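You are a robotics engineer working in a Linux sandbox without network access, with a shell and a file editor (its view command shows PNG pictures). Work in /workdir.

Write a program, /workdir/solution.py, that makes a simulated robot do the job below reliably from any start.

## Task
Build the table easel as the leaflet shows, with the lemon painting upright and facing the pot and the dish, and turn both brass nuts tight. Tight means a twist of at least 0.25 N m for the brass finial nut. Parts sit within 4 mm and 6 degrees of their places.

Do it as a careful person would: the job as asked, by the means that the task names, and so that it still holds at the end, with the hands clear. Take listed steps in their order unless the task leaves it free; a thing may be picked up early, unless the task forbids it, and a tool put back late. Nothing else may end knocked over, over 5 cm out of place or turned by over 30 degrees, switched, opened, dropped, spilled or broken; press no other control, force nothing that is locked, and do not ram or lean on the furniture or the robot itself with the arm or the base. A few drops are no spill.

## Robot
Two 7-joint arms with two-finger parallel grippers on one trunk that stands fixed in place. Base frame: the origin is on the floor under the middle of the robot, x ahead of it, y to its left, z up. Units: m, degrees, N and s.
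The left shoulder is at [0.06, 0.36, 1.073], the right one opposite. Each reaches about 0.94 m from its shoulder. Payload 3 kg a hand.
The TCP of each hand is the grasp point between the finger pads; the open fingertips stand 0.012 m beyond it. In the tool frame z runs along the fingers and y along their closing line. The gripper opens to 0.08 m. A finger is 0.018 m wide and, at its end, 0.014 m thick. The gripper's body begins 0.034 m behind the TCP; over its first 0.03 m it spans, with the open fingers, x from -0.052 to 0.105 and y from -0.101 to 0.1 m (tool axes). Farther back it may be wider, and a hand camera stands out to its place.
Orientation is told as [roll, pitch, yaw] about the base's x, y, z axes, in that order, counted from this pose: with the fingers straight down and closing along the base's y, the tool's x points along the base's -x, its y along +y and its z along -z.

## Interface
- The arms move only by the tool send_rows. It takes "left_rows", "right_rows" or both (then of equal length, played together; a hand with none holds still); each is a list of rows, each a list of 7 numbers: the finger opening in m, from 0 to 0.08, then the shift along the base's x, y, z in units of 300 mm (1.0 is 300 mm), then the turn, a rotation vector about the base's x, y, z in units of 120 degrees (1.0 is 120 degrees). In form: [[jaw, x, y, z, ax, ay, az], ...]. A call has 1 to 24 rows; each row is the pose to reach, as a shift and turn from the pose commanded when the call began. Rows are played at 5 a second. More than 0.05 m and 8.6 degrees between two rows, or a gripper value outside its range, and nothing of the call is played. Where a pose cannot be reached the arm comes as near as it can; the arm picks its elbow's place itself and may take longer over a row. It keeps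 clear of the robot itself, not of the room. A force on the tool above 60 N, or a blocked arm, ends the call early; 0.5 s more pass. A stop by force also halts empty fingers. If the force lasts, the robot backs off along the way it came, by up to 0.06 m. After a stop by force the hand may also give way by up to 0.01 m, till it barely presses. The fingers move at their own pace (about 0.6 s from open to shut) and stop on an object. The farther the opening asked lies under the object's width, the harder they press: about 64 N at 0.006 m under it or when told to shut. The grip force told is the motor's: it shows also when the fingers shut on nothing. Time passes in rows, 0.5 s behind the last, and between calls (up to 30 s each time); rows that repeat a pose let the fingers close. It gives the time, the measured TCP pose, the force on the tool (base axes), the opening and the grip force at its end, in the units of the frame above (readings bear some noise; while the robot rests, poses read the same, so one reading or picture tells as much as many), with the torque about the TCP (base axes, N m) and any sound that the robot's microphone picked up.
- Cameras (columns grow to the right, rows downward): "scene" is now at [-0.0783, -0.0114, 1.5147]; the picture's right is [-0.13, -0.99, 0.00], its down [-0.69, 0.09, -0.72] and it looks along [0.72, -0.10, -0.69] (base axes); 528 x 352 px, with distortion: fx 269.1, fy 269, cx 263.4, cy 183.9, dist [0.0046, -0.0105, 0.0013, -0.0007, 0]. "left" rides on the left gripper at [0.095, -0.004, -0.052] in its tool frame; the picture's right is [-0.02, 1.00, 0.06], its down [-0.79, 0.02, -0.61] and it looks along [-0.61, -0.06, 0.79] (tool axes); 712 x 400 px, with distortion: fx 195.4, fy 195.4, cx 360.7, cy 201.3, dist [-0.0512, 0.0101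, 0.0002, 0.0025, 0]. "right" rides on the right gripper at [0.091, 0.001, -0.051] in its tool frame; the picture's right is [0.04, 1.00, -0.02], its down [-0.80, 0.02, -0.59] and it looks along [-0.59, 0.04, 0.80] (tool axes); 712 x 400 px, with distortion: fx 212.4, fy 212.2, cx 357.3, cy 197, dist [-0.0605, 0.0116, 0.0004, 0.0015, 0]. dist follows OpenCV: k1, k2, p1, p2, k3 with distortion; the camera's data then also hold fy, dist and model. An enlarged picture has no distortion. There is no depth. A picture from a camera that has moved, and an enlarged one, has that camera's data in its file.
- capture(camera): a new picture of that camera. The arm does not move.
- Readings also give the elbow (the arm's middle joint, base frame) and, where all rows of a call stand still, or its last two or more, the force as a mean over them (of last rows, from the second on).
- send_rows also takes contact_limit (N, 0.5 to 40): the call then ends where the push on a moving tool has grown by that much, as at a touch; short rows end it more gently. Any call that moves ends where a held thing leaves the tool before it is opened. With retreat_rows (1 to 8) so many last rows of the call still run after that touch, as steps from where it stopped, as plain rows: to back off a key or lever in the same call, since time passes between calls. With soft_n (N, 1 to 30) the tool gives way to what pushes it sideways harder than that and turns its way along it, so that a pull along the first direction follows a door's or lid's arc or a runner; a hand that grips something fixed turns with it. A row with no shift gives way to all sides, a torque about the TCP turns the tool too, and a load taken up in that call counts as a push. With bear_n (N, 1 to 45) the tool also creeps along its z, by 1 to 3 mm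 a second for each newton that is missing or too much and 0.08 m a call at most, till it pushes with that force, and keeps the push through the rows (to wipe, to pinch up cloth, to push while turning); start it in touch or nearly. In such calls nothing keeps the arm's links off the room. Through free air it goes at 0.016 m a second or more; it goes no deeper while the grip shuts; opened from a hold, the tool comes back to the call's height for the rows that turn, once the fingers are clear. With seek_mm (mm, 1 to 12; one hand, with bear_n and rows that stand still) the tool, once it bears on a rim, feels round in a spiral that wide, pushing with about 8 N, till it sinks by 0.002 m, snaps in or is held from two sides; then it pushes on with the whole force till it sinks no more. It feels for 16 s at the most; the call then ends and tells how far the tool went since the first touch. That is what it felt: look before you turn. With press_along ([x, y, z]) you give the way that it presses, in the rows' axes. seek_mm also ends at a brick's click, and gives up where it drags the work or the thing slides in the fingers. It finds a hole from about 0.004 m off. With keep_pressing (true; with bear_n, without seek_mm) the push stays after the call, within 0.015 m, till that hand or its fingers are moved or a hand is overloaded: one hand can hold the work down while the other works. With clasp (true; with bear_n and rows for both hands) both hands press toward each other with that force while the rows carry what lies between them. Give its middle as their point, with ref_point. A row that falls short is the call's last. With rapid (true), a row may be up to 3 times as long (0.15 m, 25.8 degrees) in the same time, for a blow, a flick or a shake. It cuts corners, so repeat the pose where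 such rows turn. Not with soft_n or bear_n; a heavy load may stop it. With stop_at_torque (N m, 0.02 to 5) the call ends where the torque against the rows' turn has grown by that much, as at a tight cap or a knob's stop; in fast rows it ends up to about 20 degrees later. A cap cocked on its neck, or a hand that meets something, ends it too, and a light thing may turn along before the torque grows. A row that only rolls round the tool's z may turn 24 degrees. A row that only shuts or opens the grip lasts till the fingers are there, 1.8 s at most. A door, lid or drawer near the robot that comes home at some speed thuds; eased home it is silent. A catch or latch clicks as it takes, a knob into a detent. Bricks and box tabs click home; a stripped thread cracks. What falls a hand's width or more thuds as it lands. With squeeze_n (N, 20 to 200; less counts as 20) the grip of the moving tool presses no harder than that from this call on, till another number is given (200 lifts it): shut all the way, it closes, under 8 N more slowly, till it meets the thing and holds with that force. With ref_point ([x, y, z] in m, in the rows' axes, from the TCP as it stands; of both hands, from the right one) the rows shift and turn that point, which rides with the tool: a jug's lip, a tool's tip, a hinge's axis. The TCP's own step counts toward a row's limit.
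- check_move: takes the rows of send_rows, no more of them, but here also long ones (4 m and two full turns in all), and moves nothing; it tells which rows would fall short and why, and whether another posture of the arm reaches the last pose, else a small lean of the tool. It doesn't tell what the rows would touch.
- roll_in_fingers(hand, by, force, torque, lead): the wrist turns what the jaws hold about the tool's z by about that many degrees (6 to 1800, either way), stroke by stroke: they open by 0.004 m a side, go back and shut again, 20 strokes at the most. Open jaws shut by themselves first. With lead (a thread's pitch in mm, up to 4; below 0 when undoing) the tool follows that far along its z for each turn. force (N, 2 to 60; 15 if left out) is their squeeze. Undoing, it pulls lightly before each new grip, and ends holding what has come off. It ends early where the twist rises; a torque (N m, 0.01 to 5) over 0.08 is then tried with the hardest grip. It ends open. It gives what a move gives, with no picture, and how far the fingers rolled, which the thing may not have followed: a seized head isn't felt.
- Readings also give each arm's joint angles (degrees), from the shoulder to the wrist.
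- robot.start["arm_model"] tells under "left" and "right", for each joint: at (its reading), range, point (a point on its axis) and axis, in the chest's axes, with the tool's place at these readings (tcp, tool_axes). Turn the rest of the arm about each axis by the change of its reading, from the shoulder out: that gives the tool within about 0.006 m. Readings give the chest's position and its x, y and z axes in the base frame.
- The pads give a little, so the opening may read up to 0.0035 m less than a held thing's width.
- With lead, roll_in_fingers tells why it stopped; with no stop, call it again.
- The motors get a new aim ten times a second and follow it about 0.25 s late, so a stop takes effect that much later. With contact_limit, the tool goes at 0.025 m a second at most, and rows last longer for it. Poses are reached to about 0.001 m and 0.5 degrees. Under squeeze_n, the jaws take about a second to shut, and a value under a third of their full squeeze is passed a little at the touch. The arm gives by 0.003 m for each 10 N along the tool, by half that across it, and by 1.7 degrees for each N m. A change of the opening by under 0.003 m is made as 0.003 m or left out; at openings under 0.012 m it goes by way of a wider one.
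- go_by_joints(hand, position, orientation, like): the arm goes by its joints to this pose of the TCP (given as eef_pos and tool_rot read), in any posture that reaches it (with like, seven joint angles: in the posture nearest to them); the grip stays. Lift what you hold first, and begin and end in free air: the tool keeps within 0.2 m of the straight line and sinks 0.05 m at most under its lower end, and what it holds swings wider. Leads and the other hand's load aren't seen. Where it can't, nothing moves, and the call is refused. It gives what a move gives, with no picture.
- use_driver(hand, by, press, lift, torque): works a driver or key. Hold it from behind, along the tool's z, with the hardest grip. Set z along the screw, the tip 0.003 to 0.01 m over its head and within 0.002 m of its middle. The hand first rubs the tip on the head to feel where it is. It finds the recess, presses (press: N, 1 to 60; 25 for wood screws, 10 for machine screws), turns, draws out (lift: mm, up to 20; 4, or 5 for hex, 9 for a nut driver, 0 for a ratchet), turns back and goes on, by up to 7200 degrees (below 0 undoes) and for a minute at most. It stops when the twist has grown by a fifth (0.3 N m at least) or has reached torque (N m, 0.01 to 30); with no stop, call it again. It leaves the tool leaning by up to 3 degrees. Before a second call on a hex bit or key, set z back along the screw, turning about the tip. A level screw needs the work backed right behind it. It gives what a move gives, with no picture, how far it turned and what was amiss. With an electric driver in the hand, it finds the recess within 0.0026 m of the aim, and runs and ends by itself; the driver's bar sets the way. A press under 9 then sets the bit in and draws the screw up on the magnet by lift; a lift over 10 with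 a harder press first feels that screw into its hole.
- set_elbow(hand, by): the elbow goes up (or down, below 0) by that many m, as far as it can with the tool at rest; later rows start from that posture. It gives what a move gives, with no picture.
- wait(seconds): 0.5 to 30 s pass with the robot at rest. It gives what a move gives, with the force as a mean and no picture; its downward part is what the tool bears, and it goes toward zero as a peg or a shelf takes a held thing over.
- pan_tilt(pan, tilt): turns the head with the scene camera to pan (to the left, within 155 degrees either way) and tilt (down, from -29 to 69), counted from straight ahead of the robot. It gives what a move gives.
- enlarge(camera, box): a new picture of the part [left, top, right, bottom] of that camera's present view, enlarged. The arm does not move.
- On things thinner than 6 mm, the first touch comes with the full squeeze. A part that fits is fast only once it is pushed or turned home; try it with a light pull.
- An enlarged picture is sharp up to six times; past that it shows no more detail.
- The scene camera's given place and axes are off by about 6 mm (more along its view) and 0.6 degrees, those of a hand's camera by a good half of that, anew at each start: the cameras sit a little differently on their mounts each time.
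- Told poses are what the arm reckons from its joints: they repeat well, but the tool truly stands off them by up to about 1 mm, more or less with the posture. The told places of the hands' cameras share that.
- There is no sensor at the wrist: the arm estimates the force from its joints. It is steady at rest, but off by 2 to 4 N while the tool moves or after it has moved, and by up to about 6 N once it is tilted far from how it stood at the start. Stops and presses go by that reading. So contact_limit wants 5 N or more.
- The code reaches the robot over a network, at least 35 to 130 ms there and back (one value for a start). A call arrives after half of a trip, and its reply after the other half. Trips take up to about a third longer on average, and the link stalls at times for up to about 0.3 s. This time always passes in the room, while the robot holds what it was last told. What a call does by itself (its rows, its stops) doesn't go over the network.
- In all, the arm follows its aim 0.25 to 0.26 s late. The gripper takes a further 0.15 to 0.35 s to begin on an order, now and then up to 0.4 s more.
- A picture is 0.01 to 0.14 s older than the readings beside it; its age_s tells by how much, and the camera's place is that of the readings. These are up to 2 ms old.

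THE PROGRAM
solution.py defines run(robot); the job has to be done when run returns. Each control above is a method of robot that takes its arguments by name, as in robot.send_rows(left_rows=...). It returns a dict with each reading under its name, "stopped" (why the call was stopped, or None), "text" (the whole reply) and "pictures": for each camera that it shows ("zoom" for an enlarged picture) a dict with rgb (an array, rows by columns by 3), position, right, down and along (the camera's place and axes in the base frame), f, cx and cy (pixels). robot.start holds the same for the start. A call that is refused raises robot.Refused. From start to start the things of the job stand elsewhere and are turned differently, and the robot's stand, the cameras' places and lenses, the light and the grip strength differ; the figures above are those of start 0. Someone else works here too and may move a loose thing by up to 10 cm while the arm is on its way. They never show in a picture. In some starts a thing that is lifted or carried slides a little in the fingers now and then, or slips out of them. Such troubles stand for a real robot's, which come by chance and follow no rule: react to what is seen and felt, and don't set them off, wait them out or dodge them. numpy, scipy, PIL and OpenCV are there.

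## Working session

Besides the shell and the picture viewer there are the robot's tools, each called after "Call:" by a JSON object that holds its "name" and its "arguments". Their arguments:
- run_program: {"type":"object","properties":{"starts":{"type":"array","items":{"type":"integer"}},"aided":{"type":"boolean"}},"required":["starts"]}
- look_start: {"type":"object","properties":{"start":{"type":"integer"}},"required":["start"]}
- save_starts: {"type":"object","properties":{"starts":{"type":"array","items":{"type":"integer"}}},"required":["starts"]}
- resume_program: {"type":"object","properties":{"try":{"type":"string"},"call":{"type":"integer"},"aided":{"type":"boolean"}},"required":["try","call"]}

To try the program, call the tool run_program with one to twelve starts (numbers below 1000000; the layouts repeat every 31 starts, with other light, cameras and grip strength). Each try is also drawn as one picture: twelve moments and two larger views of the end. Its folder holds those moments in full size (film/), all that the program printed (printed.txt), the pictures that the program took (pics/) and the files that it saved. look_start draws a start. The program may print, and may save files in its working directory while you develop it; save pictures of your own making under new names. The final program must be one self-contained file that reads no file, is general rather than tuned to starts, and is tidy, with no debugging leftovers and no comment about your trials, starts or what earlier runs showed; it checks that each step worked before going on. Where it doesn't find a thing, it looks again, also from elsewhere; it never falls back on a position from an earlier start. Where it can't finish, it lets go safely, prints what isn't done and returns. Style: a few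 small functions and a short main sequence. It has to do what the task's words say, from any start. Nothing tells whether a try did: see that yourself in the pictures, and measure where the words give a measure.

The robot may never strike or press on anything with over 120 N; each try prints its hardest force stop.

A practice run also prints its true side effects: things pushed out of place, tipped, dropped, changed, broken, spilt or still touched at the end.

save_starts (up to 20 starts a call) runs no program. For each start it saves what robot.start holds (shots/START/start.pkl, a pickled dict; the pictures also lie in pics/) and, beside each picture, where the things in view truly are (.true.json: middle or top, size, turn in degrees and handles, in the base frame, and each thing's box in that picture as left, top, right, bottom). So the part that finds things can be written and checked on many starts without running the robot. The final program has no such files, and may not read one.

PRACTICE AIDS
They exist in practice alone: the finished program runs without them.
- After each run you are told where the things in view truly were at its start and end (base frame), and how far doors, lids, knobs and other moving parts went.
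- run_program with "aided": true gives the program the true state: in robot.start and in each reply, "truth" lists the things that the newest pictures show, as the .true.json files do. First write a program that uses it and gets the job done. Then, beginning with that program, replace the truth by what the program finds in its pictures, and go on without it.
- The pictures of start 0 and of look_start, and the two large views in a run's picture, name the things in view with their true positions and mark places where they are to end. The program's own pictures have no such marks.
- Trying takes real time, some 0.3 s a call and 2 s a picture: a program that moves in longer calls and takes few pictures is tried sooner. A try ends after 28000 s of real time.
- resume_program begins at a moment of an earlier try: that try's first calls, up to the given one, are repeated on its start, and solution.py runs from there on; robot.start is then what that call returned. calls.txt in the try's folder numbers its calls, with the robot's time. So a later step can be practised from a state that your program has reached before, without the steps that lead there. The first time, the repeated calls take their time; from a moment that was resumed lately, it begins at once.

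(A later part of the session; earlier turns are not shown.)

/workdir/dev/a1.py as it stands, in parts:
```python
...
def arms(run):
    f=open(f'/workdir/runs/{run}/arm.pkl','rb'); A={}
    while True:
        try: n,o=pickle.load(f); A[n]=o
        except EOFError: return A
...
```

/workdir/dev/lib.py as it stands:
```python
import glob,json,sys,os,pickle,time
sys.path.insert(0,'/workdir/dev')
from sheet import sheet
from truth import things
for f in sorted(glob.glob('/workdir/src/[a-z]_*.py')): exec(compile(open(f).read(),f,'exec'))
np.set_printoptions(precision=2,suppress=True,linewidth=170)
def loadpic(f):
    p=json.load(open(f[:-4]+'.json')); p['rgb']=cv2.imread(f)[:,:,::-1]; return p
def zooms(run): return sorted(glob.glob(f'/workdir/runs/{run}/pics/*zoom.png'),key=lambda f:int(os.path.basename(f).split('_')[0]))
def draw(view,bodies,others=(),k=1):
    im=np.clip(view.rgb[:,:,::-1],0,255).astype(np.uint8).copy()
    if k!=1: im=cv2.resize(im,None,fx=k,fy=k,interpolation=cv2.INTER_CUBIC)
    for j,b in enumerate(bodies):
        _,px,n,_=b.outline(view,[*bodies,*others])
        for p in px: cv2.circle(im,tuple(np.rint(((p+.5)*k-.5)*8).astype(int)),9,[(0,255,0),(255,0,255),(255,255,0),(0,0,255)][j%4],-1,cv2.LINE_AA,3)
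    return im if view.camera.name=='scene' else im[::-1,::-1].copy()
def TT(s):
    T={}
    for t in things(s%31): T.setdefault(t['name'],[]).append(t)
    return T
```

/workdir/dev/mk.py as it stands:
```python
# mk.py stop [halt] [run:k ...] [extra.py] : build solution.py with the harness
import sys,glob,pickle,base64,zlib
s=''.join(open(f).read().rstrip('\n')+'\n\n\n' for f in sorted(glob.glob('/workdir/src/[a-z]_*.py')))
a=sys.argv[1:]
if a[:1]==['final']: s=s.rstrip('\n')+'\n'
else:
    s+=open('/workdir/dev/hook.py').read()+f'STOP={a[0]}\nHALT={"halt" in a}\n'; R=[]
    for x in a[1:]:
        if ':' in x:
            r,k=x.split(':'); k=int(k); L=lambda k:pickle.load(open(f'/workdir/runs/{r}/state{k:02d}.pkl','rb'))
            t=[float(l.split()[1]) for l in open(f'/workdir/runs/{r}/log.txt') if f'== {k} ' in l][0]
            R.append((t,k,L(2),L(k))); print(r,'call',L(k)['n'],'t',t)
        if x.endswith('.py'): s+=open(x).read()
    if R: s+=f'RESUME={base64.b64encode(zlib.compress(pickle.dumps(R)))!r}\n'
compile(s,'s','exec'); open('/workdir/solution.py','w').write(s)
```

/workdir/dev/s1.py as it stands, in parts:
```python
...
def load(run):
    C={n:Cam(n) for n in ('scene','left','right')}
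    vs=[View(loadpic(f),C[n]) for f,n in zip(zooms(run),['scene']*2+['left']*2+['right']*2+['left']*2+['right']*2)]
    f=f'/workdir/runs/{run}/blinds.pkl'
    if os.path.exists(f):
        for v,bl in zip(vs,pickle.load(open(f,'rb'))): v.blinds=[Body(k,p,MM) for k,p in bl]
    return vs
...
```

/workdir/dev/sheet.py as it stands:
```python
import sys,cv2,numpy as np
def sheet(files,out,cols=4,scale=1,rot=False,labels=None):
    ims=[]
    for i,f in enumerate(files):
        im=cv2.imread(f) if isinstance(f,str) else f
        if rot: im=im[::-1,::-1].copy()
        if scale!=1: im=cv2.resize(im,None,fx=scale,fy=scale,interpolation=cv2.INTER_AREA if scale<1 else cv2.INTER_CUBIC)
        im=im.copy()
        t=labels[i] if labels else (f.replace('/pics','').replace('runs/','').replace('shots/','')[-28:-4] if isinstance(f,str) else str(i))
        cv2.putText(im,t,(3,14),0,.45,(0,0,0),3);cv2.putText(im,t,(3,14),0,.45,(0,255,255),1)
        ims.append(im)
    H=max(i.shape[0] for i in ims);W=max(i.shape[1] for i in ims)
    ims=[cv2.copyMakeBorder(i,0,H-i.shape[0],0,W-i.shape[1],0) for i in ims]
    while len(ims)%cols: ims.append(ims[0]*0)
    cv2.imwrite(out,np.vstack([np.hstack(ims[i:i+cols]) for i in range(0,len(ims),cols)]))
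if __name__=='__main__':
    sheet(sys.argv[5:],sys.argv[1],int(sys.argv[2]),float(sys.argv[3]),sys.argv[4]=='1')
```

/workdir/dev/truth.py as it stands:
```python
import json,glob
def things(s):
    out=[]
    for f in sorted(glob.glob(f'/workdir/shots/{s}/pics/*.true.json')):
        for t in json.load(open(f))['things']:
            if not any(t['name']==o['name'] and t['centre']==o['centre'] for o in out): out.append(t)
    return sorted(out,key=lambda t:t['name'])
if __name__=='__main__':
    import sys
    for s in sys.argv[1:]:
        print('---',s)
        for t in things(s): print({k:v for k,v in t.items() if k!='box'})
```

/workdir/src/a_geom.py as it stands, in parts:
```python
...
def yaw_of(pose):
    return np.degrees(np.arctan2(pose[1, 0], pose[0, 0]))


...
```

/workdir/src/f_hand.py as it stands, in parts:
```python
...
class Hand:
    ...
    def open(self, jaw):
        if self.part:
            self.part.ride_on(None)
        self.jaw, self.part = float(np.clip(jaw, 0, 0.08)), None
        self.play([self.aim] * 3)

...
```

```bash
cd /workdir && cat src/j_joint.py; cat dev/dry.py dev/par.sh dev/mx.sh dev/ed.py
```

```text
# ---------------------------------------------------------------- joining parts

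ENDS = [(-SPAN, 0, 0), (SPAN, 0, 0)]
# For each kind: its mate, its place on the mate as it enters, its way in and how deep (mm),
# where it waits before that, and the spots on it that the cameras watch.
JOINTS = {
    'upright': ('base', (SPAN, ROW, 0), -Z, 21, (0, 0, 20), [(0, 0, 0), (0, 0, 130)]),
    'brace': ('base', (SPAN, SLOT, 10), -Z, 10, (0, 7, 15), [(0, 0, 0)]),
    'peg': ('upright', (0, -34.5, PEG_LEVEL + 0.7), Y, 26.5, (0, -12, -14), [(0, 26, 0)]),
    'ledge': ('upright', (0, 0, POST), -Z, 118, (0, -55, 32), ENDS),
    'painting': ('ledge', (0, 0, 16), -Z, 11, (0, 0, 135), [(-50, 0, 0), (50, 0, 0)]),
    'clamp': ('upright', (0, 0, POST), -Z, 30, (0, -45, 32), ENDS),
    'rail': ('upright', (0, 0, 218), -Z, 23, (0, -38, 10), ENDS),
    'nut': ('upright', (0, 0, 218), -Z, 10, (0, 0, 12), [(0, 0, 0)]),
    'dish': ('base', (*RECESS['dish'], 0), -Z, 5, (0, 0, 15), [(0, 0, 0)]),
    'pot': ('base', (*RECESS['pot'], 0), -Z, 5, (0, 0, 20), [(0, 0, 10)]),
}
FIRST_GO = {'peg': 11, 'ledge': 30, 'nut': 4}    # how deep the hand that brings these takes them
TIGHT, AMPLE = 0.3, 0.5                          # a nut's twist (N m): the least accepted, and the aim
BRINK = -2.5                                     # the depth at which a part is lined up
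DITHER = np.array([(0, 0), (0, 0.6), (0, -0.6), (0, 0), (0.6, 0), (-0.6, 0), (0.7, 0.7), (-0.7, -0.7), (0.7, -0.7), (-0.7, 0.7)])


class Joint:
    """The place of one part on the easel, reckoned from the parts that take it."""

    def __init__(self, bench, kind, side):
        mate, place, self.way, self.depth, self.wait, self.spots = JOINTS[kind]
        self.kind, self.scale, self.first_go = kind, bench.scale, FIRST_GO.get(kind, self.depth)
        self.place = np.multiply(place, [side or 1, 1, 1])
        self.mates = [bench.the('base')] if mate == 'base' else [
            body for (its_kind, its_side), body in sorted(bench.fitted.items()) if its_kind == mate and side in (0, its_side)]

    def pose(self, depth=0.0, offset=(0, 0, 0)):
        points = [mate.point(*self.place) for mate in self.mates]
        along = points[1] - points[0] if len(points) > 1 else self.mates[0].pose[:3, 0]
        mouth = upright_at(np.mean(points, 0), np.degrees(np.arctan2(along[1], along[0])))
        return mouth @ shift(*(self.way * depth + offset) * self.scale)

    def along(self, depth):
        return self.pose(depth) @ inv(self.pose())

    def depth_of(self, part):
        return at(inv(self.pose()) @ part.pose) @ self.way / self.scale

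    def site(self, obstacles):
        inside = self.pose(self.first_go)
        return Site(inside, obstacles, way=self.pose(0, self.wait) @ inv(inside))

    def suits(self, grip):
        """A nut is held from straight above, and the ledge so that its right end stays free."""
        if self.kind == 'ledge':
            return grip[0, 0] < 0 and at(grip, -0.08 * Z)[0] < 0.005
        return self.kind != 'nut' or grip[2, 2] < -0.999


def fetch(bench, joint):
    """Lift a part in a grip in which it can be set in; where there is none, stand it elsewhere first."""
    parts = sorted((body for body in bench.loose() if body.kind == joint.kind), key=lambda body: body.point()[0])
    parts = [part for part in parts if np.linalg.norm(part.point() - at(joint.pose(joint.depth))) < 0.03] or parts
    if not parts:
        raise Trouble(f'no {joint.kind} is to be seen')
    if joint.kind == 'upright' and not all(easy_hold(bench, part, bench.besides(*parts, *bench.easel()), 47) for part in parts):
        pull_rack(bench)
    parts = [part for part in parts if easy_hold(bench, part, bench.besides(part))] or parts[:1]
    if not easy_hold(bench, parts[0], bench.besides(parts[0])):
        make_room(bench, parts[0])
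    hands = bench.hands[:1] if joint.kind == 'ledge' else bench.hands
    grips, seat = grips_of(parts[0], joint.suits), joint.site(bench.besides(*parts))
    for _ in range(2):
        for part in parts:
            hold = best_hold(hands, part, grips, seat, site_of(bench, part))
            if hold:
                lift(bench, part, hold)
                return hold.hand
        put_aside(bench, parts[0], at(joint.pose()), next_hold=lambda site: best_hold(hands, parts[0], grips, seat, site))
    raise Trouble(f'no grip on the {joint.kind} serves')


def post_observer(bench, hand, joint, deepest):
    """Bring the free hand's camera to where it sees the joint from another side than the working hand's."""
    free, mouth = bench.other(hand), joint.pose(min(deepest, max(joint.depth_of(hand.part), 0)))
    spots = at(mouth, np.multiply(joint.spots, joint.scale))
    probes = np.vstack([spots + 0.012 * axis for axis in (X, -X, Y, -Y, Z)])
    arm = [body for tool in (hand.pose, mouth @ hand.grip, joint.pose(deepest) @ hand.grip, mouth @ hand.grip @ BACK)
           for body in hand.bodies(tool)]
    blinds = arm[4:8] + bench.besides(hand.part, bench.the('base'), *joint.mates)
    own = unit(hand.pose[:3, 1] * [1, 1, 0])
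    options = []
    for heading, pitch, distance in itertools.product(range(-150, 151, 15), (22, 32, 45), (0.26, 0.32, 0.39)):
        towards = turn(Z * heading)
        eye = spots.mean(0) - at(towards @ turn(Y * pitch), X * distance)
        hidden = np.any([body.hides(eye, probes, 0) for body in blinds], axis=0).mean()
        for lean in (10, 25):
            pose = tool_pose(eye, heading, at(towards, -Y * lean)) @ shift(*-at(free.camera.offset))
            cost = 5 * hidden - 2 * (towards[:3, 0] @ own) ** 2 + 4 * distance + pitch / 60 + 0.4 * free.strain(pose)
            options.append((cost, pose))
    for cost, pose in sorted(options, key=lambda option: option[0]):
        bodies = free.bodies(pose, 0.08)
        if (np.isfinite(cost) and free.wrist(pose)[0][0] > 0.2 and clear(bodies, arm, 0.05)
                and clear(bodies, bench.things, 0.025) and route(free, pose, bench.things, hand.bodies())):
            free.jaw = 0.08
            return bench.travel(free, pose)
    return bench.travel(free, free.home)


def square_up(bench, but=None):
    """Put the models of the fitted parts in their places on the base."""
    for step, part in bench.fitted.items():
        if part is not but:
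            joint = Joint(bench, *step)
            part.ride_on(bench.the('base'))
            part.pose = joint.pose(joint.depth)


def sight(bench, part, joint, lean=0.02):
    """Measure a part and the easel from both hands; the parts that take it may lean by about this much."""
    base, spots = bench.the('base'), np.multiply(joint.spots, joint.scale)
    square_up(bench, part)
    ends = np.stack([at(part.pose, spots), at(joint.pose(max(joint.depth_of(part), 0)), spots)], 1)
    views = [bench.look(hand.camera, both, 0.04) for hand in bench.hands for both in ends]
    measure(bench, [part, base.doubt([2, 2, 0.6], [0, 0, 0.5])], views)
    if base not in joint.mates:
        measure(bench, [mate.doubt(0.1, [lean, lean, 0.1]) for mate in joint.mates], views, 0)


def line_up(hand, joint, offset):
    """Bring the held part right before its place, allowing for what the arm falls short by."""
    target, tips = joint.pose(BRINK, offset), np.multiply(joint.spots, [1, 1, 0]) * joint.scale
    misses = [np.zeros(6)]
    for _ in range(5):
        goal = moved(target @ hand.grip, np.mean(misses, 0))
        run_up = joint.along(BRINK) @ goal
        hand.follow(between(hand.aim, run_up, 8, 3) + between(run_up, goal, 2, 2))
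        misses.append(step_to(hand.pose, goal))
        across = np.cross(at(target, tips) - at(hand.part.pose, tips), target[:3, :3] @ joint.way)
        if np.linalg.norm(across, axis=1).max() < 0.4 * MM:
            return


def advance(hand, joint, depth, newtons):
    """Take the part along its way to this depth, or till it bears; tell how deep it is."""
    hand.feel(joint.along(depth - joint.depth_of(hand.part)) @ hand.aim, newtons)
    if apart(hand.aim, hand.pose, 2, 1) > 1:
        hand.play([hand.pose] * 2)
    return joint.depth_of(hand.part)


def lend_hand(bench, hand, part, grips, poses):
    """The free hand takes hold of a part of the easel, as far as it can be from the working hand in these poses."""
    free, arm = bench.other(hand), [body for pose in poses for body in hand.bodies(pose)]
    site = Site(part.pose, bench.besides(part), way=np.eye(4))

    def cost(grip):
        tool = part.pose @ grip
        if not site.allows(free, tool, width_of(part, grip), 6 * MM):
            return np.inf
        gap = min(min(a.clearance(b), b.clearance(a)) for a in free.bodies(tool, 0.07) for b in arm)
        return free.strain(tool) - 200 * min(gap, 0.035)

    grip = min(grips, key=cost)
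    if not cost(grip) < 3:
        raise Trouble(f'the {free.name} hand cannot hold the {part.kind}')
    free.jaw = widest_jaw(bench, free, part.pose @ grip, part)
    bench.travel(free, part.pose @ grip @ BACK)
    if free.feel(part.pose @ grip):
        raise Trouble(f'the fingers met something on their way to the {part.kind}')
    free.shut_on(part, width_of(part, grip))
    return free


def hold_down(bench, hand, joint):
    """The free hand presses the upright that is to take a peg down on to the table."""
    upright = joint.mates[0]
    poses = [pusher(joint, joint.depth)] + ([joint.pose(joint.first_go) @ hand.grip] if hand.part else [])
    free = lend_hand(bench, hand, upright, grips_of(upright)[0], poses)
    free.play([free.aim] * 5, bear_n=40, keep_pressing=True, press_along=[0, 0, -1])
    upright.ride_on(None)


def aim(bench, hand, joint):
    """Measure the held part where it leaves the view of its place free, and bring it before that place."""
    beside = np.minimum(joint.wait, 38)
    for offset in (beside * abs(joint.way), beside)[int(joint.depth_of(hand.part) < -8):]:
        hand.move(joint.pose(0, offset) @ hand.grip)
    sight(bench, held(hand, 0.6), joint)
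    if joint.kind == 'peg':
        if not bench.other(hand).part:
            hold_down(bench, hand, joint)
        sight(bench, held(hand, 0.05), joint, 0.4)
    hand.move(joint.pose(beside @ joint.way) @ hand.grip)


def try_in(hand, joint, count):
    """Try the part in its opening, and tell how deep it gets; a peg feels round for its hole."""
    if joint.kind == 'peg':
        hand.play([hand.aim] * 3, bear_n=8, seek_mm=3, press_along=joint.pose()[:3, 1].tolist())
        return advance(hand, joint, max(joint.first_go + 6, joint.depth_of(hand.part)), 25)
    return advance(hand, joint, joint.first_go + 6 * (joint.kind != 'ledge'), 7 + count / 2)


def draw_back(hand, joint):
    hand.move(joint.along(2 * BRINK - joint.depth_of(hand.part)) @ hand.aim, 4)


def entry_depth(hand, joint):
    """The depth that shows that a part has entered; a nut is first touched on its stud's end beside its hole."""
    if joint.kind != 'nut':
        return 0.8 * joint.first_go - 1.5
    line_up(hand, joint, 5 * Y)
    on_top = try_in(hand, joint, 0)
    draw_back(hand, joint)
    return on_top + 1.4


def set_in(bench, hand, joint):
    """Bring the held part to its place and slide it in, trying round about if it meets the rim."""
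    part = hand.part
    bench.travel(hand, joint.pose(0, joint.wait) @ hand.grip)
    post_observer(bench, hand, joint, joint.first_go)
    measure(bench, [held(hand)], [bench.look(each.camera, part.corners(), 0.025) for each in bench.hands])
    for count, offset in enumerate(DITHER @ np.array([X, np.cross(X, joint.way)])):
        if count % 3 == 0:
            aim(bench, hand, joint)
            enough = entry_depth(hand, joint)
        line_up(hand, joint, offset)
        if try_in(hand, joint, count) > enough:
            return
        draw_back(hand, joint)
    hand.move(joint.pose(joint.way @ joint.wait) @ hand.grip, 8)
    raise Trouble(f'the {joint.kind} does not go in')


def pusher(joint, depth):
    """The pose in which the shut fingertips touch the end of a peg that is this deep in its hole."""
    return joint.pose(depth - 22) @ turn(Z * 90) @ turn(Y * -35) @ DOWN @ shift(0.008, 0, -0.01)


def push_home(bench, joint, peg):
    """Let go of a peg that has entered its hole, and push it in with the shut fingertips."""
    start, first_time = pusher(joint, 0), peg.carrier in bench.hands
    hand = peg.carrier if first_time else min(bench.hands, key=lambda each: each.strain(start))
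    if first_time:
        let_go(bench, hand)
    else:
        bench.travel(hand, start @ BACK)
        hold_down(bench, hand, joint)
    hand.open(0)
    hand.move(start @ BACK)
    hand.move(start, 8)
    newtons = 28 if first_time else 40
    hand.feel(pusher(joint, joint.depth + newtons / 2), newtons)
    hand.move(start, 4)
    hand.move(start @ BACK)


def hand_down(bench, joint, ledge):
    """The right hand takes the ledge by its end, outside the uprights, and lowers it on to the pegs."""
    left, right = bench.hands
    if not left.part:
        ledge.ride_on(None)
        sight(bench, ledge.doubt([1, 1, 20], 0.5), joint)
    grips = [shift(*np.multiply([94, 0, 13], ledge.scale)) @ turn(Z * 180) @ turn(Y * -lean) @ DOWN for lean in (48, 52)]
    lend_hand(bench, left, ledge, grips, [left.pose])
    if left.part:
        let_go(bench, left)
    ledge.ride_on(right)
    bench.travel(left, left.home)
    for newtons in (7, 12):
        if advance(right, joint, joint.depth + 6, newtons) > joint.depth - 3:
            break


def tighten(bench, hand, nut):
    """Bear down on a seated nut, so that the easel stays put, and turn it; tell the twist that it has taken."""
    hand.shut_on(nut, width_of(nut, DOWN))
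    hand.follow([shift(0, 0, -0.004) @ hand.aim] * 3)
    slack, twists = max(hand.torque[2], 0), [0, 0]
    while len(twists) < 24 and min(twists[-2:]) < AMPLE:
        hand.follow([hand.aim @ turn(Z * 5)] * 3)
        twists.append(hand.torque[2] - slack)
    hand.follow([hand.pose] * 2)
    let_go(bench, hand)
    return sorted(twists)[-2]


def screw_tight(bench, joint, nut):
    """Run a nut down its stud, and tighten it."""
    if nut.carrier not in bench.hands:
        site = Site(nut.pose, bench.besides(nut, *joint.mates))
        hold = best_hold(bench.hands, nut, grips_of(nut, joint.suits), site, site)
        take(bench, hold.hand, nut, hold.grip)
    hand = nut.carrier
    start = coordinates(hand, hand.aim)
    bench.travel(bench.other(hand), bench.other(hand).home)
    for _ in range(4):
        if hand.note(hand.robot.roll_in_fingers(hand=hand.name, by=1800, force=15, lead=1.0)):
            break
    hand.open(0.034)
    hand.follow(stretch(coordinates(hand, hand.aim), np.r_[at(hand.aim), start[3:]], 5))
    try:
        twist = tighten(bench, hand, nut)
    except Trouble:
        if hand.width < 0.01:
            bench.lose(nut)
        raise
    if twist < TIGHT:
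        raise Trouble('a nut does not get tight')


FINISHES = {'peg': push_home, 'ledge': hand_down, 'nut': screw_tight}


def sits(bench, part, joint):
    """Whether the cameras show the part in its place."""
    part.ride_on(None)
    part.pose = joint.pose(joint.depth)
    with suppress(Trouble):
        sight(bench, part.doubt(1.5, 0.7), joint)
        return apart(part.pose, joint.pose(max(joint.depth, joint.depth_of(part))), 3, 5) < 1
    return False


def fit(bench, kind, side):
    """Fetch a part, join it to the easel, and see that it sits in its place; after a mishap, go on from there."""
    joint, begun = Joint(bench, kind, side), (kind, side) in bench.fitted
    if not begun:
        hand = fetch(bench, joint)
        set_in(bench, hand, joint)
        bench.fitted[kind, side] = hand.part
    part = bench.fitted[kind, side]
    if kind in FINISHES:
        FINISHES[kind](bench, joint, part)
    for hand in bench.hands:
        if hand.part:
            let_go(bench, hand)
    if not sits(bench, part, joint):
        if begun and kind not in FINISHES:
            del bench.fitted[kind, side]
        raise Trouble(f'the {kind} does not sit in its place')
    square_up(bench)
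import lib
from lib import *
from s1 import NAME
class R0:
    def __init__(s,st): s.start=st
    def capture(s,camera): return s.start
    def pan_tilt(s,**k): pass
OUT=[]; ROWS=[0]
def play(h,poses,**k):
    p0=h.aim
    for p in poses:
        assert apart(p0,p,50,8.6)<1,(step_to(p0,p)); p0=p
        w,t=h.wrist(p)
        if np.linalg.norm(w-h.shoulder)>.715 or abs(t)>164: OUT.append('!reach'); break
    ROWS[0]+=len(poses)+3; h.pose=h.aim=poses[-1]
    if not h.part: h.width=h.jaw
Hand.play=play
lib.sight=lambda *a:None
def feel(h,goal,newtons=7):
    if h.part:
        low=h.part.copy(goal@inv(h.grip)).corners()[:,2].min()-B.level
        if low<0: h.play(between(h.aim,shift(0,0,-low)@goal,2,2)); return True
    h.play(between(h.aim,goal,2,2)); return False
Hand.feel=feel
def shut_on(h,part,width):
    h.jaw=0;h.width=width;h.part=part;part.ride_on(h); g=h.grip
    OUT.append(f"{h.name[0].upper()}{part.kind[:2]}{tilt_of(g@DOWN):.0f}")
Hand.shut_on=shut_on
Bench.look=lambda *a:None
lib.measure=lambda *a:None
def review(b):
    b.go_home()
lib.review=review
lib.FINISHES['nut']=lambda *a:None
def world(s):
    T=TT(s); sc=T['easel base'][0]['size'][0]/210; z=T['easel base'][0]['centre'][2]-13*sc; B=[Body('table',shift(.5,-.48,z),MM)]
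    for k,n in NAME.items():
        for t in T.get(n,[]):
            b=Body(k,upright_at(t['centre'],t['yaw']),sc); b.pose=b.frame(*-b.shape.middle); b.pose[2,3]=z+sc*{'base':26,'upright':5,'brace':30,'peg':4,'painting':4}.get(k,0); B.append(b)
    U=[b for b in B if b.kind=='upright']; d=U[0].point()-U[1].point(); d*=-np.sign(d[1]); p=(U[0].point()+U[1].point())/2; p[2]=z
    B.append(Body('rack',upright_at(p,np.degrees(np.arctan2(d[1],d[0])))@shift(0,-33*sc),sc))
    B.append(Body('stand',[b for b in B if b.kind=='painting'][0].frame(0,0,-4),sc))
    B[0].pose[1,3]=min(-.33,min(b.point()[1] for b in B[1:])-.075); B[0].pose[0,3]=min(.55,min(b.point()[0] for b in B[1:])-.045)
    B.append(Body('leaflet',B[0].frame(430,600)@turn(-Z*90),MM))
    return B,sc,z
def survey(b):
    global B; B=b; b.things,b.scale,b.level=world(S)
lib.survey=survey
po=lib.post_observer
def post(b,h,j,d):
    po(b,h,j,d); o=b.other(h)
    if apart(o.aim,o.home,1,1)<1: OUT.append('(noobs)')
lib.post_observer=post
rt=lib.route
def why(hand,pose,obst,arm):
    bs=hand.bodies(pose,max(hand.width,hand.jaw))+([hand.part.copy(pose@inv(hand.grip))] if hand.part else [])
    return coordinates(hand,pose).round(2),float(hand.strain(pose)),[(a.kind,o.kind) for a in bs for o in [*obst,*arm] if a.nears(o,0)]
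def travel(b,hand,goal,tr=Bench.travel):
    try: tr(b,hand,goal)
    except Trouble: OUT.append(str([why(hand,p,b.besides(hand.part),b.other(hand).bodies()) for p in (hand.aim,shift(0,0,.025)@hand.aim,goal,shift(0,0,.05)@goal,shift(0,0,.1)@goal)])); raise
Bench.travel=travel
def attempt(b,step,*a):
    try:
        if step is not survey: review(b)
        step(b,*a)
        if step is lib.slide_base: p=b.the('base').pose; OUT.append(f'[{p[0,3]:.2f} {p[1,3]:.2f} {yaw_of(p):.0f}]')
    except Trouble as e: OUT.append(f'FAIL {step.__name__} {a if step is fit else ""} {e}'); raise StopIteration
lib.attempt=attempt
st=pickle.load(open(f'/workdir/shots/0/start.pkl','rb'))
if __name__=='__main__':
  for S in map(int,sys.argv[1:]):
    OUT.clear(); ROWS[0]=0; t0=time.time()
    try: lib.run(R0(st))
    except StopIteration: pass
    print(S,f'{time.time()-t0:.0f}s {ROWS[0]/5:.0f}',*OUT,flush=True)
#!/bin/bash
# par.sh script args... : split args over two processes
export OMP_NUM_THREADS=1 OPENBLAS_NUM_THREADS=1; s=$1; shift; A=(); B=(); i=0
for x in "$@"; do if ((i++%2)); then B+=($x); else A+=($x); fi; done
timeout 560 python $s ${A[@]} > /tmp/a.txt 2>&1 & timeout 560 python $s ${B[@]} > /tmp/b.txt 2>&1; wait; cat /tmp/a.txt /tmp/b.txt | grep -v '^ *[~^]*$'
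#!/bin/bash
# mx.sh run mNNNN : experiment /tmp/x.py on top of the harness, with the state of that measurement
cd /workdir/dev; python mk.py 99; cat xlib.py /tmp/x.py >> ../solution.py
python -c "
import zlib,base64
print('BLOB=%r'%base64.b64encode(zlib.compress(open('/workdir/runs/$1/$2.pkl','rb').read())))" >> ../solution.py
import glob
def P(f): return '/workdir/'+f if '/' in f else glob.glob(f'/workdir/src/{f}_*.py')[0]
def sub(f,a,b,n=1):
    f=P(f); s=open(f).read(); assert a in s,(f,a); open(f,'w').write(s.replace(a,b,n))
def cut(f,a,b,new):
    f=P(f); s=open(f).read(); i=s.index(a); j=s.index(b,i+1) if b else len(s); open(f,'w').write(s[:i]+new+s[j:])
```

```bash
cd /workdir && tail -30 runs/033_start8/log.txt | cut -c1-400; ls runs/033_start8 | head -80; ls runs/033_start8/film; cat dev/a1.py; cat dev/xlib.py; cat dev/lib.py; cat dev/rm.py
```

```text
 507  1058 == 15 fit nut 1 real 2 cpu 0
 513  1071   meas | nut [0.6 0.2 0.  0.  0.  0.8] a93T[0.5 0.5 0.3]t0
 515  1077   feel right False short [-0.  -0.2 -0.5] F [1.4, 1.4, 0.8]
 516  1079  grip right nut 22.2/23.5 [-0.2 -0.2 14.9] [-15.4  -0.1  -0.2   0. ] 64.3
 521  1090   meas | nut [-1.1 -0.1  0.8  0.1 -0.  -0.3] a71,75T[-0.5 -0.4  0.3]t0
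 524  1090   meas | nut [ 0.5 -0.2 -0.1 -0.1 -0.1 -0. ] a66,75T[-0.5 -0.5  1.1]t0 | bas [ 0.7 -0.6 -0.1  0.   0.   0.8] a75,74T[-0.7 -0.7  1. ]t0
 524  1090   meas | upr [-0.1 -0.  -0.  -0.  -0.  -0. ] a45,45T[ 0.6 -0.4  1.3]t1
 530  1098   line [-0.2 -0.5 -0.1] [-0.3 -0.5 -0.1] [-0.1  0.6 -0.1] [-0.2  0.5 -0.1] [-0.2 -0.3 -0.1]
 531  1099   feel right True short [-0.3 -0.5 -9.2] F [0.9, -0.3, 1.0]
 531  1099  advance nut from [-0.2  4.7  2.4  0.1 -0.1 -0.1] to 10 got 1.2
 535  1104   line [ 0.3 -0.3 -0.1] [ 0.2 -0.5 -0.1] [ 0.2  0.  -0.1]
 536  1106   feel right True short [ 0.4 -0.  -5.7] F [1.3, 1.5, 0.6]
 536  1106  advance nut from [ 0.2  0.   1.9  0.1 -0.1 -0.1] to 10 got 3.7
 538  1173    > roll_in_fingers fingers rolled: 1030.0 | strokes: 7
 539  1236    > roll_in_fingers fingers rolled: 900.0 | strokes: 6
 540  1300    > roll_in_fingers fingers rolled: 478.0 | strokes: 7 | stopped: it turns too hard, or the strokes slip, at about 0.50 N m
 543  1306  grip right nut 22.5/23.5 [-0.4  1.  14. ] [46.5 -0.   0.3  0. ] 64.0
 553  1318  TIGHT 0.54 28
 555  1318   meas | nut [-1.3  0.4  0.4 -0.3 -0.1 -0.6] a86,85T[-0.7  0.1  1.4]t0 | bas [ 0.9  0.7  0.2 -0.  -0.  -1.2] a59,65T[ 0.2 -0.1  1.2]t0
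 555  1318   meas | upr [-0.5  0.   0.1  0.  -0.  -0.1] a89,39T[0.5 0.3 1.6]t0
 555  1318  SITS nut [ 0.2 -0.   0.1  0.2 -0.3  0.7]
 555  1318 == 16 slide_base real 413 cpu 3
 561  1328   meas | bas [ 1.1 -1.6  0.   0.   0.  -0. ] a60T[-0.9 -2.   1.2]t0
 563  1335   feel left False short [ 0.4  0.3 -0. ] F [0.9, -1.3, 0.8]
 564  1336  grip left base 15.5/17.0 [ -4.7 -59.3   8.5] [-15.1  -1.4  -4.5   0. ] 64.3
 565  1339 !! TROUBLE left hand: stopped in row 11 (left hand): the force on the tool changed by as much as was asked; the commanded pose now lies on the row's line, as far along as the tool got ['run', 'attempt', 'slide_base', 'follow']
 565  1339 END real 436 cpu 4
arm.pkl
calls.txt
film
film.png
log.txt
m0513.jpg
m0513.pkl
m0521.jpg
m0521.pkl
m0524.jpg
m0524.pkl
m0555.jpg
m0555.pkl
m0561.jpg
m0561.pkl
pics
printed.txt
solution.py
state02.pkl
state15.pkl
state16.pkl
00_1057s.png
01_1057s.png
02_1058s.png
03_1058s.png
04_1173s.png
05_1173s.png
06_1236s.png
07_1236s.png
08_1305s.png
09_1305s.png
10_1339s.png
11_1339s.png
from rm import *
def arms(run):
    f=open(f'/workdir/runs/{run}/arm.pkl','rb'); A={}
    while True:
        try: n,o=pickle.load(f); A[n]=o
        except EOFError: return A
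if __name__=='__main__':
    b,vs,t=loadm('025_start16',281); v=vs[1]
    arm=v.blinds[4:]; v.blinds=[]
    up=[x for x in t if x.kind=='upright']
    im=draw(v,[arm[2],arm[3],*up],[],2)
    cv2.imwrite('/tmp/s.jpg',im)
    A=arms('025_start16')
    for n in (279,282,283): print({k:v for k,v in A[n].items() if k.startswith('right')})
    print([[min(a.clearance(u),u.clearance(a)) for a in arm] for u in up],[u.point(0,0,217) for u in up])
    st=pickle.load(open('/workdir/shots/0/start.pkl','rb')); print(st['arm_model']['right'])
def mid(robot,blob):
    m=pickle.loads(zlib.decompress(base64.b64decode(blob))); B=Bench(robot)
    B.things=[Body(k,p,s) for k,p,s,*_ in m['things']+m['bodies']]; B.scale=B.the('base').scale; B.level=B.the('base').corners()[:,2].min()
    for _,n,mt,_ in m['views']: B.hands[n=='right'].camera.mount=mt
    return B
def show(h,tag=''):
    l=S.last;n=h.name; log(tag,at(h.pose)*1000,'F',l[n+'_ft_force'],'T',l[n+'_torque'],'w',l[n+'_width'])
def tr(B,*kinds):
    B.hands[0].robot.capture(camera='left')
    for k in kinds: log('   truth',k,[(t['centre'],t['yaw'],t.get('tilt')) for t in S.truth.get(NAME[k],[])])
import glob,json,sys,os,pickle,time
sys.path.insert(0,'/workdir/dev')
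from sheet import sheet
from truth import things
for f in sorted(glob.glob('/workdir/src/[a-z]_*.py')): exec(compile(open(f).read(),f,'exec'))
np.set_printoptions(precision=2,suppress=True,linewidth=170)
def loadpic(f):
    p=json.load(open(f[:-4]+'.json')); p['rgb']=cv2.imread(f)[:,:,::-1]; return p
def zooms(run): return sorted(glob.glob(f'/workdir/runs/{run}/pics/*zoom.png'),key=lambda f:int(os.path.basename(f).split('_')[0]))
def draw(view,bodies,others=(),k=1):
    im=np.clip(view.rgb[:,:,::-1],0,255).astype(np.uint8).copy()
    if k!=1: im=cv2.resize(im,None,fx=k,fy=k,interpolation=cv2.INTER_CUBIC)
    for j,b in enumerate(bodies):
        _,px,n,_=b.outline(view,[*bodies,*others])
        for p in px: cv2.circle(im,tuple(np.rint(((p+.5)*k-.5)*8).astype(int)),9,[(0,255,0),(255,0,255),(255,255,0),(0,0,255)][j%4],-1,cv2.LINE_AA,3)
    return im if view.camera.name=='scene' else im[::-1,::-1].copy()
def TT(s):
    T={}
    for t in things(s%31): T.setdefault(t['name'],[]).append(t)
    return T
# offline replay of measurements
from lib import *
class Cam:
    def __init__(s,n,m): s.name=n; s.mount=m
def loadm(run,n):
    d=f'/workdir/runs/{run}'; m=pickle.load(open(f'{d}/m{n:04d}.pkl','rb')); Zs=zooms(run)
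    en=[int(l.split()[0]) for l in open(d+'/calls.txt') if 'enlarge' in l]; en=en[len(en)-len(Zs):]
    off=0
    things=[Body(*t[:3]) for t in m['things']]; bodies=[]
    for k,p,s,pv,sp in m['bodies']: b=Body(k,p,s); b.pivot,b.spread=pv,sp; bodies.append(b)
    views=[View(loadpic(Zs[en.index(c+off)]),Cam(nm,mt),[Body(k,p,MM) for k,p in bl]) for c,nm,mt,bl in m['views']]
    return bodies,views,things+bodies
def crop(v,bodies,things,p,k=3,w=712,h=400):
    im=draw(v,bodies,things,k); im=im if v.camera.name=='scene' else im[::-1,::-1]
    im=cv2.getRectSubPix(np.ascontiguousarray(im),(w,h),tuple(v.project(p)*k)); return im if v.camera.name=='scene' else im[::-1,::-1].copy()
if __name__=='__main__':
    ims=[]
    for n in sys.argv[2:]:
        b,vs,t=loadm(sys.argv[1],int(n))
        for x in b: search(x,vs,t)
        refine(b,vs,t)
        ims+=[crop(v,b,t,b[0].point(0,0,8),2.5) for v in vs[::len(vs)//2]]
    sheet(ims,'/tmp/s.jpg',2)
```

View /workdir/runs/033_start8/film.png

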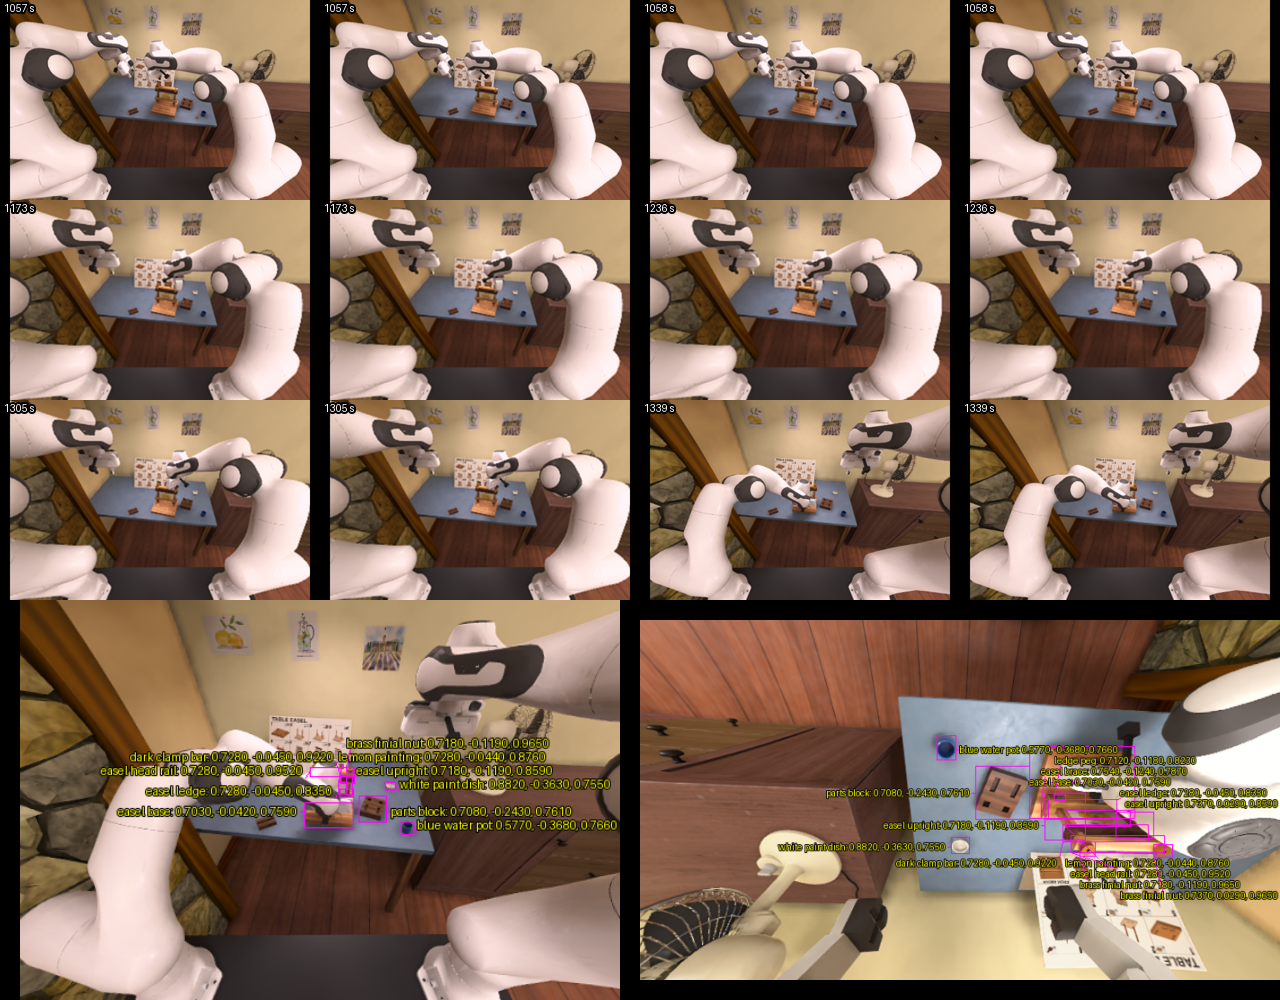

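```bash
cd /workdir/dev && python -c "
from a1 import *
A=arms('033_start8')
for n in (563,564,565): print(n,{k:v for k,v in A[n].items() if k.startswith('left')})
s=pickle.load(open('../runs/033_start8/state16.pkl','rb'))
for k,p,sc,c in s['things']: print(k,p[:3,3],round(yaw_of(p)))
s=pickle.load(open('../runs/033_start8/state02.pkl','rb'))
for k,p,sc,c in s['things']: print(k,p[:3,3]*1000,round(yaw_of(p)))
"; tail -3 ../runs/033_start8/calls.txt | cut -c1-600
```

```text
563 {'left_eef_pos': [0.6132, -0.0235, 0.7825], 'left_tool_rot': [-0.3, -4.7, -15.1], 'left_ft_force': [0.9, -1.3, 0.8], 'left_torque': [0.11, 0.05, 0.03], 'left_width': 0.0375, 'left_grasp_force': 0.1, 'left_joint angles': [15.5, 46.3, 20.7, 99.4, -28.4, 34.7, 37.6], 'left_elbow': [0.324, 0.2571, 1.235], "left joints allow a turn about the tool's z of": [260.0, -130.0]}
564 {'left_eef_pos': [0.6134, -0.0229, 0.782], 'left_tool_rot': [-0.2, -4.7, -15.1], 'left_ft_force': [1.3, 1.3, 0.5], 'left_mean force': [0.97, 0.04, 0.59], 'left_torque': [-0.02, 0.18, -0.12], 'left_width': 0.0155, 'left_grasp_force': 64.3, 'left_joint angles': [15.5, 46.3, 20.6, 99.5, -28.4, 34.7, 37.7], 'left_elbow': [0.324, 0.2571, 1.235], "left joints allow a turn about the tool's z of": [260.0, -130.0]}
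565 {'left_eef_pos': [0.6446, -0.0297, 0.7821], 'left_tool_rot': [-0.4, -4.2, -7.1], 'left_ft_force': [4.0, -1.8, 0.2], 'left_torque': [0.15, -0.18, 0.27], 'left_width': 0.0155, 'left_grasp_force': 63.5, 'left_joint angles': [17.4, 50.3, 19.0, 90.9, -25.5, 39.0, 42.0], 'left_elbow': [0.331, 0.247, 1.2152], "left joints allow a turn about the tool's z of": [270.0, -120.0]}
base [ 0.67 -0.04  0.77] -105
table [ 0.47 -0.46  0.75] -7
leaflet [0.97 0.08 0.75] -97
rack [ 0.71 -0.24  0.75] 68
stand [0.62 0.24 0.75] 118
painting [ 0.69 -0.05  0.83] -105
ledge [ 0.69 -0.05  0.83] -105
clamp [ 0.69 -0.05  0.92] -105
rail [ 0.69 -0.05  0.95] -105
upright [ 0.68 -0.12  0.75] -105
upright [0.71 0.02 0.75] -105
brace [0.75 0.02 0.77] -105
brace [ 0.71 -0.13  0.77] -105
dish [ 0.88 -0.36  0.75] -1
nut [ 0.68 -0.12  0.96] -105
nut [0.71 0.02 0.96] -105
peg [0.71 0.03 0.83] -105
peg [ 0.67 -0.12  0.83] -105
pot [ 0.58 -0.37  0.75] 21
base [743.55 -37.91 771.91] -88
table [ 468.25 -457.11  746.  ] -7
leaflet [968.87  83.41 746.  ] -97
rack [ 708.09 -242.63  745.53] 68
stand [617.02 242.1  746.16] 118
painting [617.45 242.69 749.96] 118
ledge [770.97 131.22 746.25] -9
clamp [827.58 203.48 746.09] -7
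rail [836.75 294.19 746.52] 173
upright [ 749.48 -229.57  751.41] 70
upright [ 728.08 -281.    750.98] 162
brace [ 675.3  -258.99  776.07] -112
brace [ 696.33 -207.78  776.21] -112
dish [ 880.28 -362.99  746.14] -1
pot [ 646.75 -351.35  745.34] 18
nut [ 548.88 -310.71  745.77] 14
nut [ 558.12 -156.59  745.77] 15
peg [ 562.44 -229.21  749.93] -74
peg [ 596.49 -294.33  749.94] 32
563 1334.8 s send_rows
564 1336.3 s send_rows
565 1339.0 s send_rows
```

```bash
cd /workdir/dev && python mk.py 99 033_start8:16
```

```text
033_start8 call 555 t 1318.0
```

Call:
{"name": "resume_program", "arguments": {"try": "033_start8", "call": 555, "aided": true}}

```text
start 8: the program ran to its end; ended at 1511 s after 111 calls; force stops 0; side effects: none; picture: runs/034_start8/film.png
truly, at the start (base frame, m): easel base middle [0.744, -0.038, 0.759], turned -88.0 degrees; easel upright middle [0.75, -0.23, 0.859], turned 68.0 degrees; easel brace middle [0.697, -0.208, 0.79], turned -112.0 degrees; ledge peg middle [0.596, -0.292, 0.75], turned 33.0 degrees; easel upright middle [0.729, -0.281, 0.859], turned -21.0 degrees; easel brace middle [0.676, -0.259, 0.79], turned -112.0 degrees; ledge peg middle [0.566, -0.228, 0.75], turned -74.0 degrees; easel ledge middle [0.772, 0.132, 0.754], turned -9.0 degrees; lemon painting middle [0.618, 0.243, 0.793], turned 118.0 degrees; dark clamp bar middle [0.828, 0.204, 0.753], turned -7.0 degrees; easel head rail middle [0.837, 0.295, 0.752], turned -7.0 degrees; blue water pot middle [0.648, -0.351, 0.766], turned -1.0 degrees; white paint dish middle [0.882, -0.363, 0.755], turned 11.0 degrees; brass finial nut middle [0.549, -0.311, 0.752], turned -60.0 degrees; brass finial nut middle [0.558, -0.157, 0.752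], turned -98.0 degrees; parts block middle [0.709, -0.243, 0.761], turned -112.0 degrees
truly, at the end (base frame, m): easel base middle [0.74, -0.031, 0.759], turned -89.0 degrees; easel upright middle [0.766, -0.105, 0.859], turned 89.0 degrees; easel brace middle [0.801, -0.105, 0.787], turned -89.0 degrees; ledge peg middle [0.76, -0.105, 0.823], turned -90.0 degrees; easel upright middle [0.764, 0.044, 0.859], turned 89.0 degrees; easel brace middle [0.799, 0.044, 0.787], turned -89.0 degrees; ledge peg middle [0.758, 0.044, 0.823], turned -90.0 degrees; easel ledge middle [0.765, -0.03, 0.835], turned -89.0 degrees; lemon painting middle [0.765, -0.03, 0.876], turned -89.0 degrees; dark clamp bar middle [0.765, -0.03, 0.922], turned -89.0 degrees; easel head rail middle [0.765, -0.03, 0.952], turned -89.0 degrees; blue water pot middle [0.68, 0.002, 0.786], turned -20.0 degrees; white paint dish middle [0.681, -0.061, 0.775], turned 41.0 degrees; brass finial nut middle [0.766, -0.105, 0.965], turned 119.0 degrees; brass finial nut middle [0.764, 0.044, 0.965], turned 40.0 degrees; slotted block middle [0.618, 0.243, 0.756], turned -62.0 degrees
```

```bash
cd /workdir && cut -c1-220 runs/034_start8/log.txt
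```

```text
 559  1319 == 16 slide_base real 403 cpu 1
 564  1328   meas | bas [ 0.3 -2.1  0.   0.  -0.  -0.5] a61T[-1.6 -2.5  1.2]t0
 566  1334   feel left False short [ 0.1  0.2 -0.1] F [2.0, -2.2, 0.3]
 567  1336  grip left base 15.5/17.0 [ -4.8 -59.    9.1] [-15.2  -1.   -4.6   0. ] 63.9
 568  1339 !! TROUBLE left hand: stopped in row 10 (left hand): the force on the tool changed by as much as was asked; the commanded pose now lies on the row's line, as far along as the tool got ['run', 'attempt', 'slide
 568  1339  free_hands
 576  1352   meas | bas [ 1.8 -2.3  0.   0.   0.   0. ] a57T[ 0.1 -2.5  0.6]t0
 578  1359   feel left False short [ 0.5 -2.1 -0.2] F [1.7, -1.3, 1.1]
 579  1360  grip left base 15.5/17.0 [ -6.7 -60.2   9. ] [-7.8 -0.9 -4.2  0. ] 64.7
 580  1362 !! TROUBLE left hand: stopped in row 7 (left hand): the force on the tool changed by as much as was asked; the commanded pose now lies on the row's line, as far along as the tool got ['run', 'attempt', 'slide_
 580  1362  free_hands
 588  1376   meas | bas [ 0.5 -0.4  0.  -0.   0.   0. ] a64T[-1.4 -0.6  0.8]t0
 590  1383   feel right False short [-0.5 -0.4  0.1] F [0.6, 0.5, -0.1]
 591  1384  grip right base 15.5/17.0 [ -4.8 -58.4   9. ] [-5.9 -0.9 -4.2  0. ] 63.8
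 592  1388 !! TROUBLE right hand: stopped in row 13 (right hand): the force on the tool changed by as much as was asked; the commanded pose now lies on the row's line, as far along as the tool got ['run', 'attempt', 'sli
 592  1388  free_hands
 600  1401   meas | bas [ 1.3 -0.2  0.  -0.   0.  -0. ] a54T[ 0.4 -0.3  0. ]t0
 602  1408   feel right False short [ 2.1 -0.  -0.7] F [1.1, 0.1, 1.5]
 603  1410  grip right base 15.5/17.0 [ -4.4 -60.9   9.7] [-2.1 -0.8 -4.3  0. ] 64.0
 610  1424 == 17 fit dish 0 real 517 cpu 4
 614  1429   meas | dis [1.  0.3 0.  0.  0.  0.8] a89T[-0.7  0.3  0.1]t0
 616  1435   feel right False short [ 1.4 -0.2 -0.6] F [1.4, -0.6, 0.1]
 617  1437  grip right dish 49.8/51.8 [ 0.5 -1.3 23.6] [  0.5  -0.  -20.2   0. ] 64.4
 622  1448   meas | dis [-0.4  0.4  0.2 -0.6  1.5  0.2] a62,58T[-0.7  0.2  1.4]t0
 625  1449   meas | dis [-0.2 -0.2  0.4  0.1 -0.3  0.1] a51,50T[-0.7 -0.8  0.6]t2 | bas [ 0.6 -0.5 -0.6 -0.  -0.  -0.3] a39,53T[-1.4 -0.3 -1.5]t0
 631  1457   line [-1.  -1.   0.4] [ 0.4 -1.2  0.5] [-0.2 -0.9 -0. ] [-0.3 -0.8 -0. ] [-0.2  0.1 -0. ]
 632  1459   feel right True short [ 1.7 -0.9 -6.2] F [1.4, -0.1, 1.3]
 632  1459  advance dish from [-0.2  0.1  2.6  0.2 -0.2 -0. ] to 11 got 5.1
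 636  1462   meas | dis [-0.1  0.4 -1.4 -0.   0.1  0.1] a74,84T[-0.6 -0.3 -0.1]t0 | bas [ 1.4  1.1 -0.3  0.   0.   0.7] a41,43T[ 0.   0.8 -1.8]t0
 636  1462  SITS dish [-0.1 -1.9 -1.1 -0.1 -0.  -0.6]
 636  1462 == 18 fit pot 0 real 563 cpu 6
 643  1476   meas | pot [ 0.9  0.4  0.   0.   0.  -0.7] a96T[ 0.8  0.6 -0.6]t0
 645  1482   feel right False short [-0.4  1.   0.4] F [0.1, 1.0, 2.7]
 646  1484  grip right pot 41.8/41.9 [ 1.1 -0.  33.6] [20.2  0.4  0.3 -0. ] 63.9
 651  1494   meas | pot [-0.3 -0.6  1.   0.  -2.  -0.2] a45,67T[ 0.2 -0.3  2. ]t0
 654  1495   meas | pot [ 0.6  0.8  0.2  0.   0.7 -0. ] a47,71T[0.7 0.6 1.7]t2 | bas [-1.1 -0.5 -1.  -0.  -0.  -0.5] a50,73T[-0.7 -0.3 -2.8]t0
 656  1497   line [0.1 0.1 0.1]
 657  1499   feel right True short [-0.9  0.4 -7.2] F [0.8, 0.0, 2.0]
 657  1499  advance pot from [ 0.1  0.1  1.9 -0.2  0.4  0.1] to 11 got 3.2
 661  1502   meas | pot [-0.5 -0.4  0.8  0.1  0.2  0. ] a51,99T[0.3 0.2 0.3]t0 | bas [-0.1  0.2  0.2  0.   0.   0. ] a50,78T[-0.8 -0.1 -2.6]t0
 661  1502  SITS pot [ 0.6 -0.4  0.6 -0.2  0.1  0. ]
 661  1502 == 19 free_hands real 607 cpu 8
 666  1511  free_hands
 666  1511 END real 614 cpu 9
```

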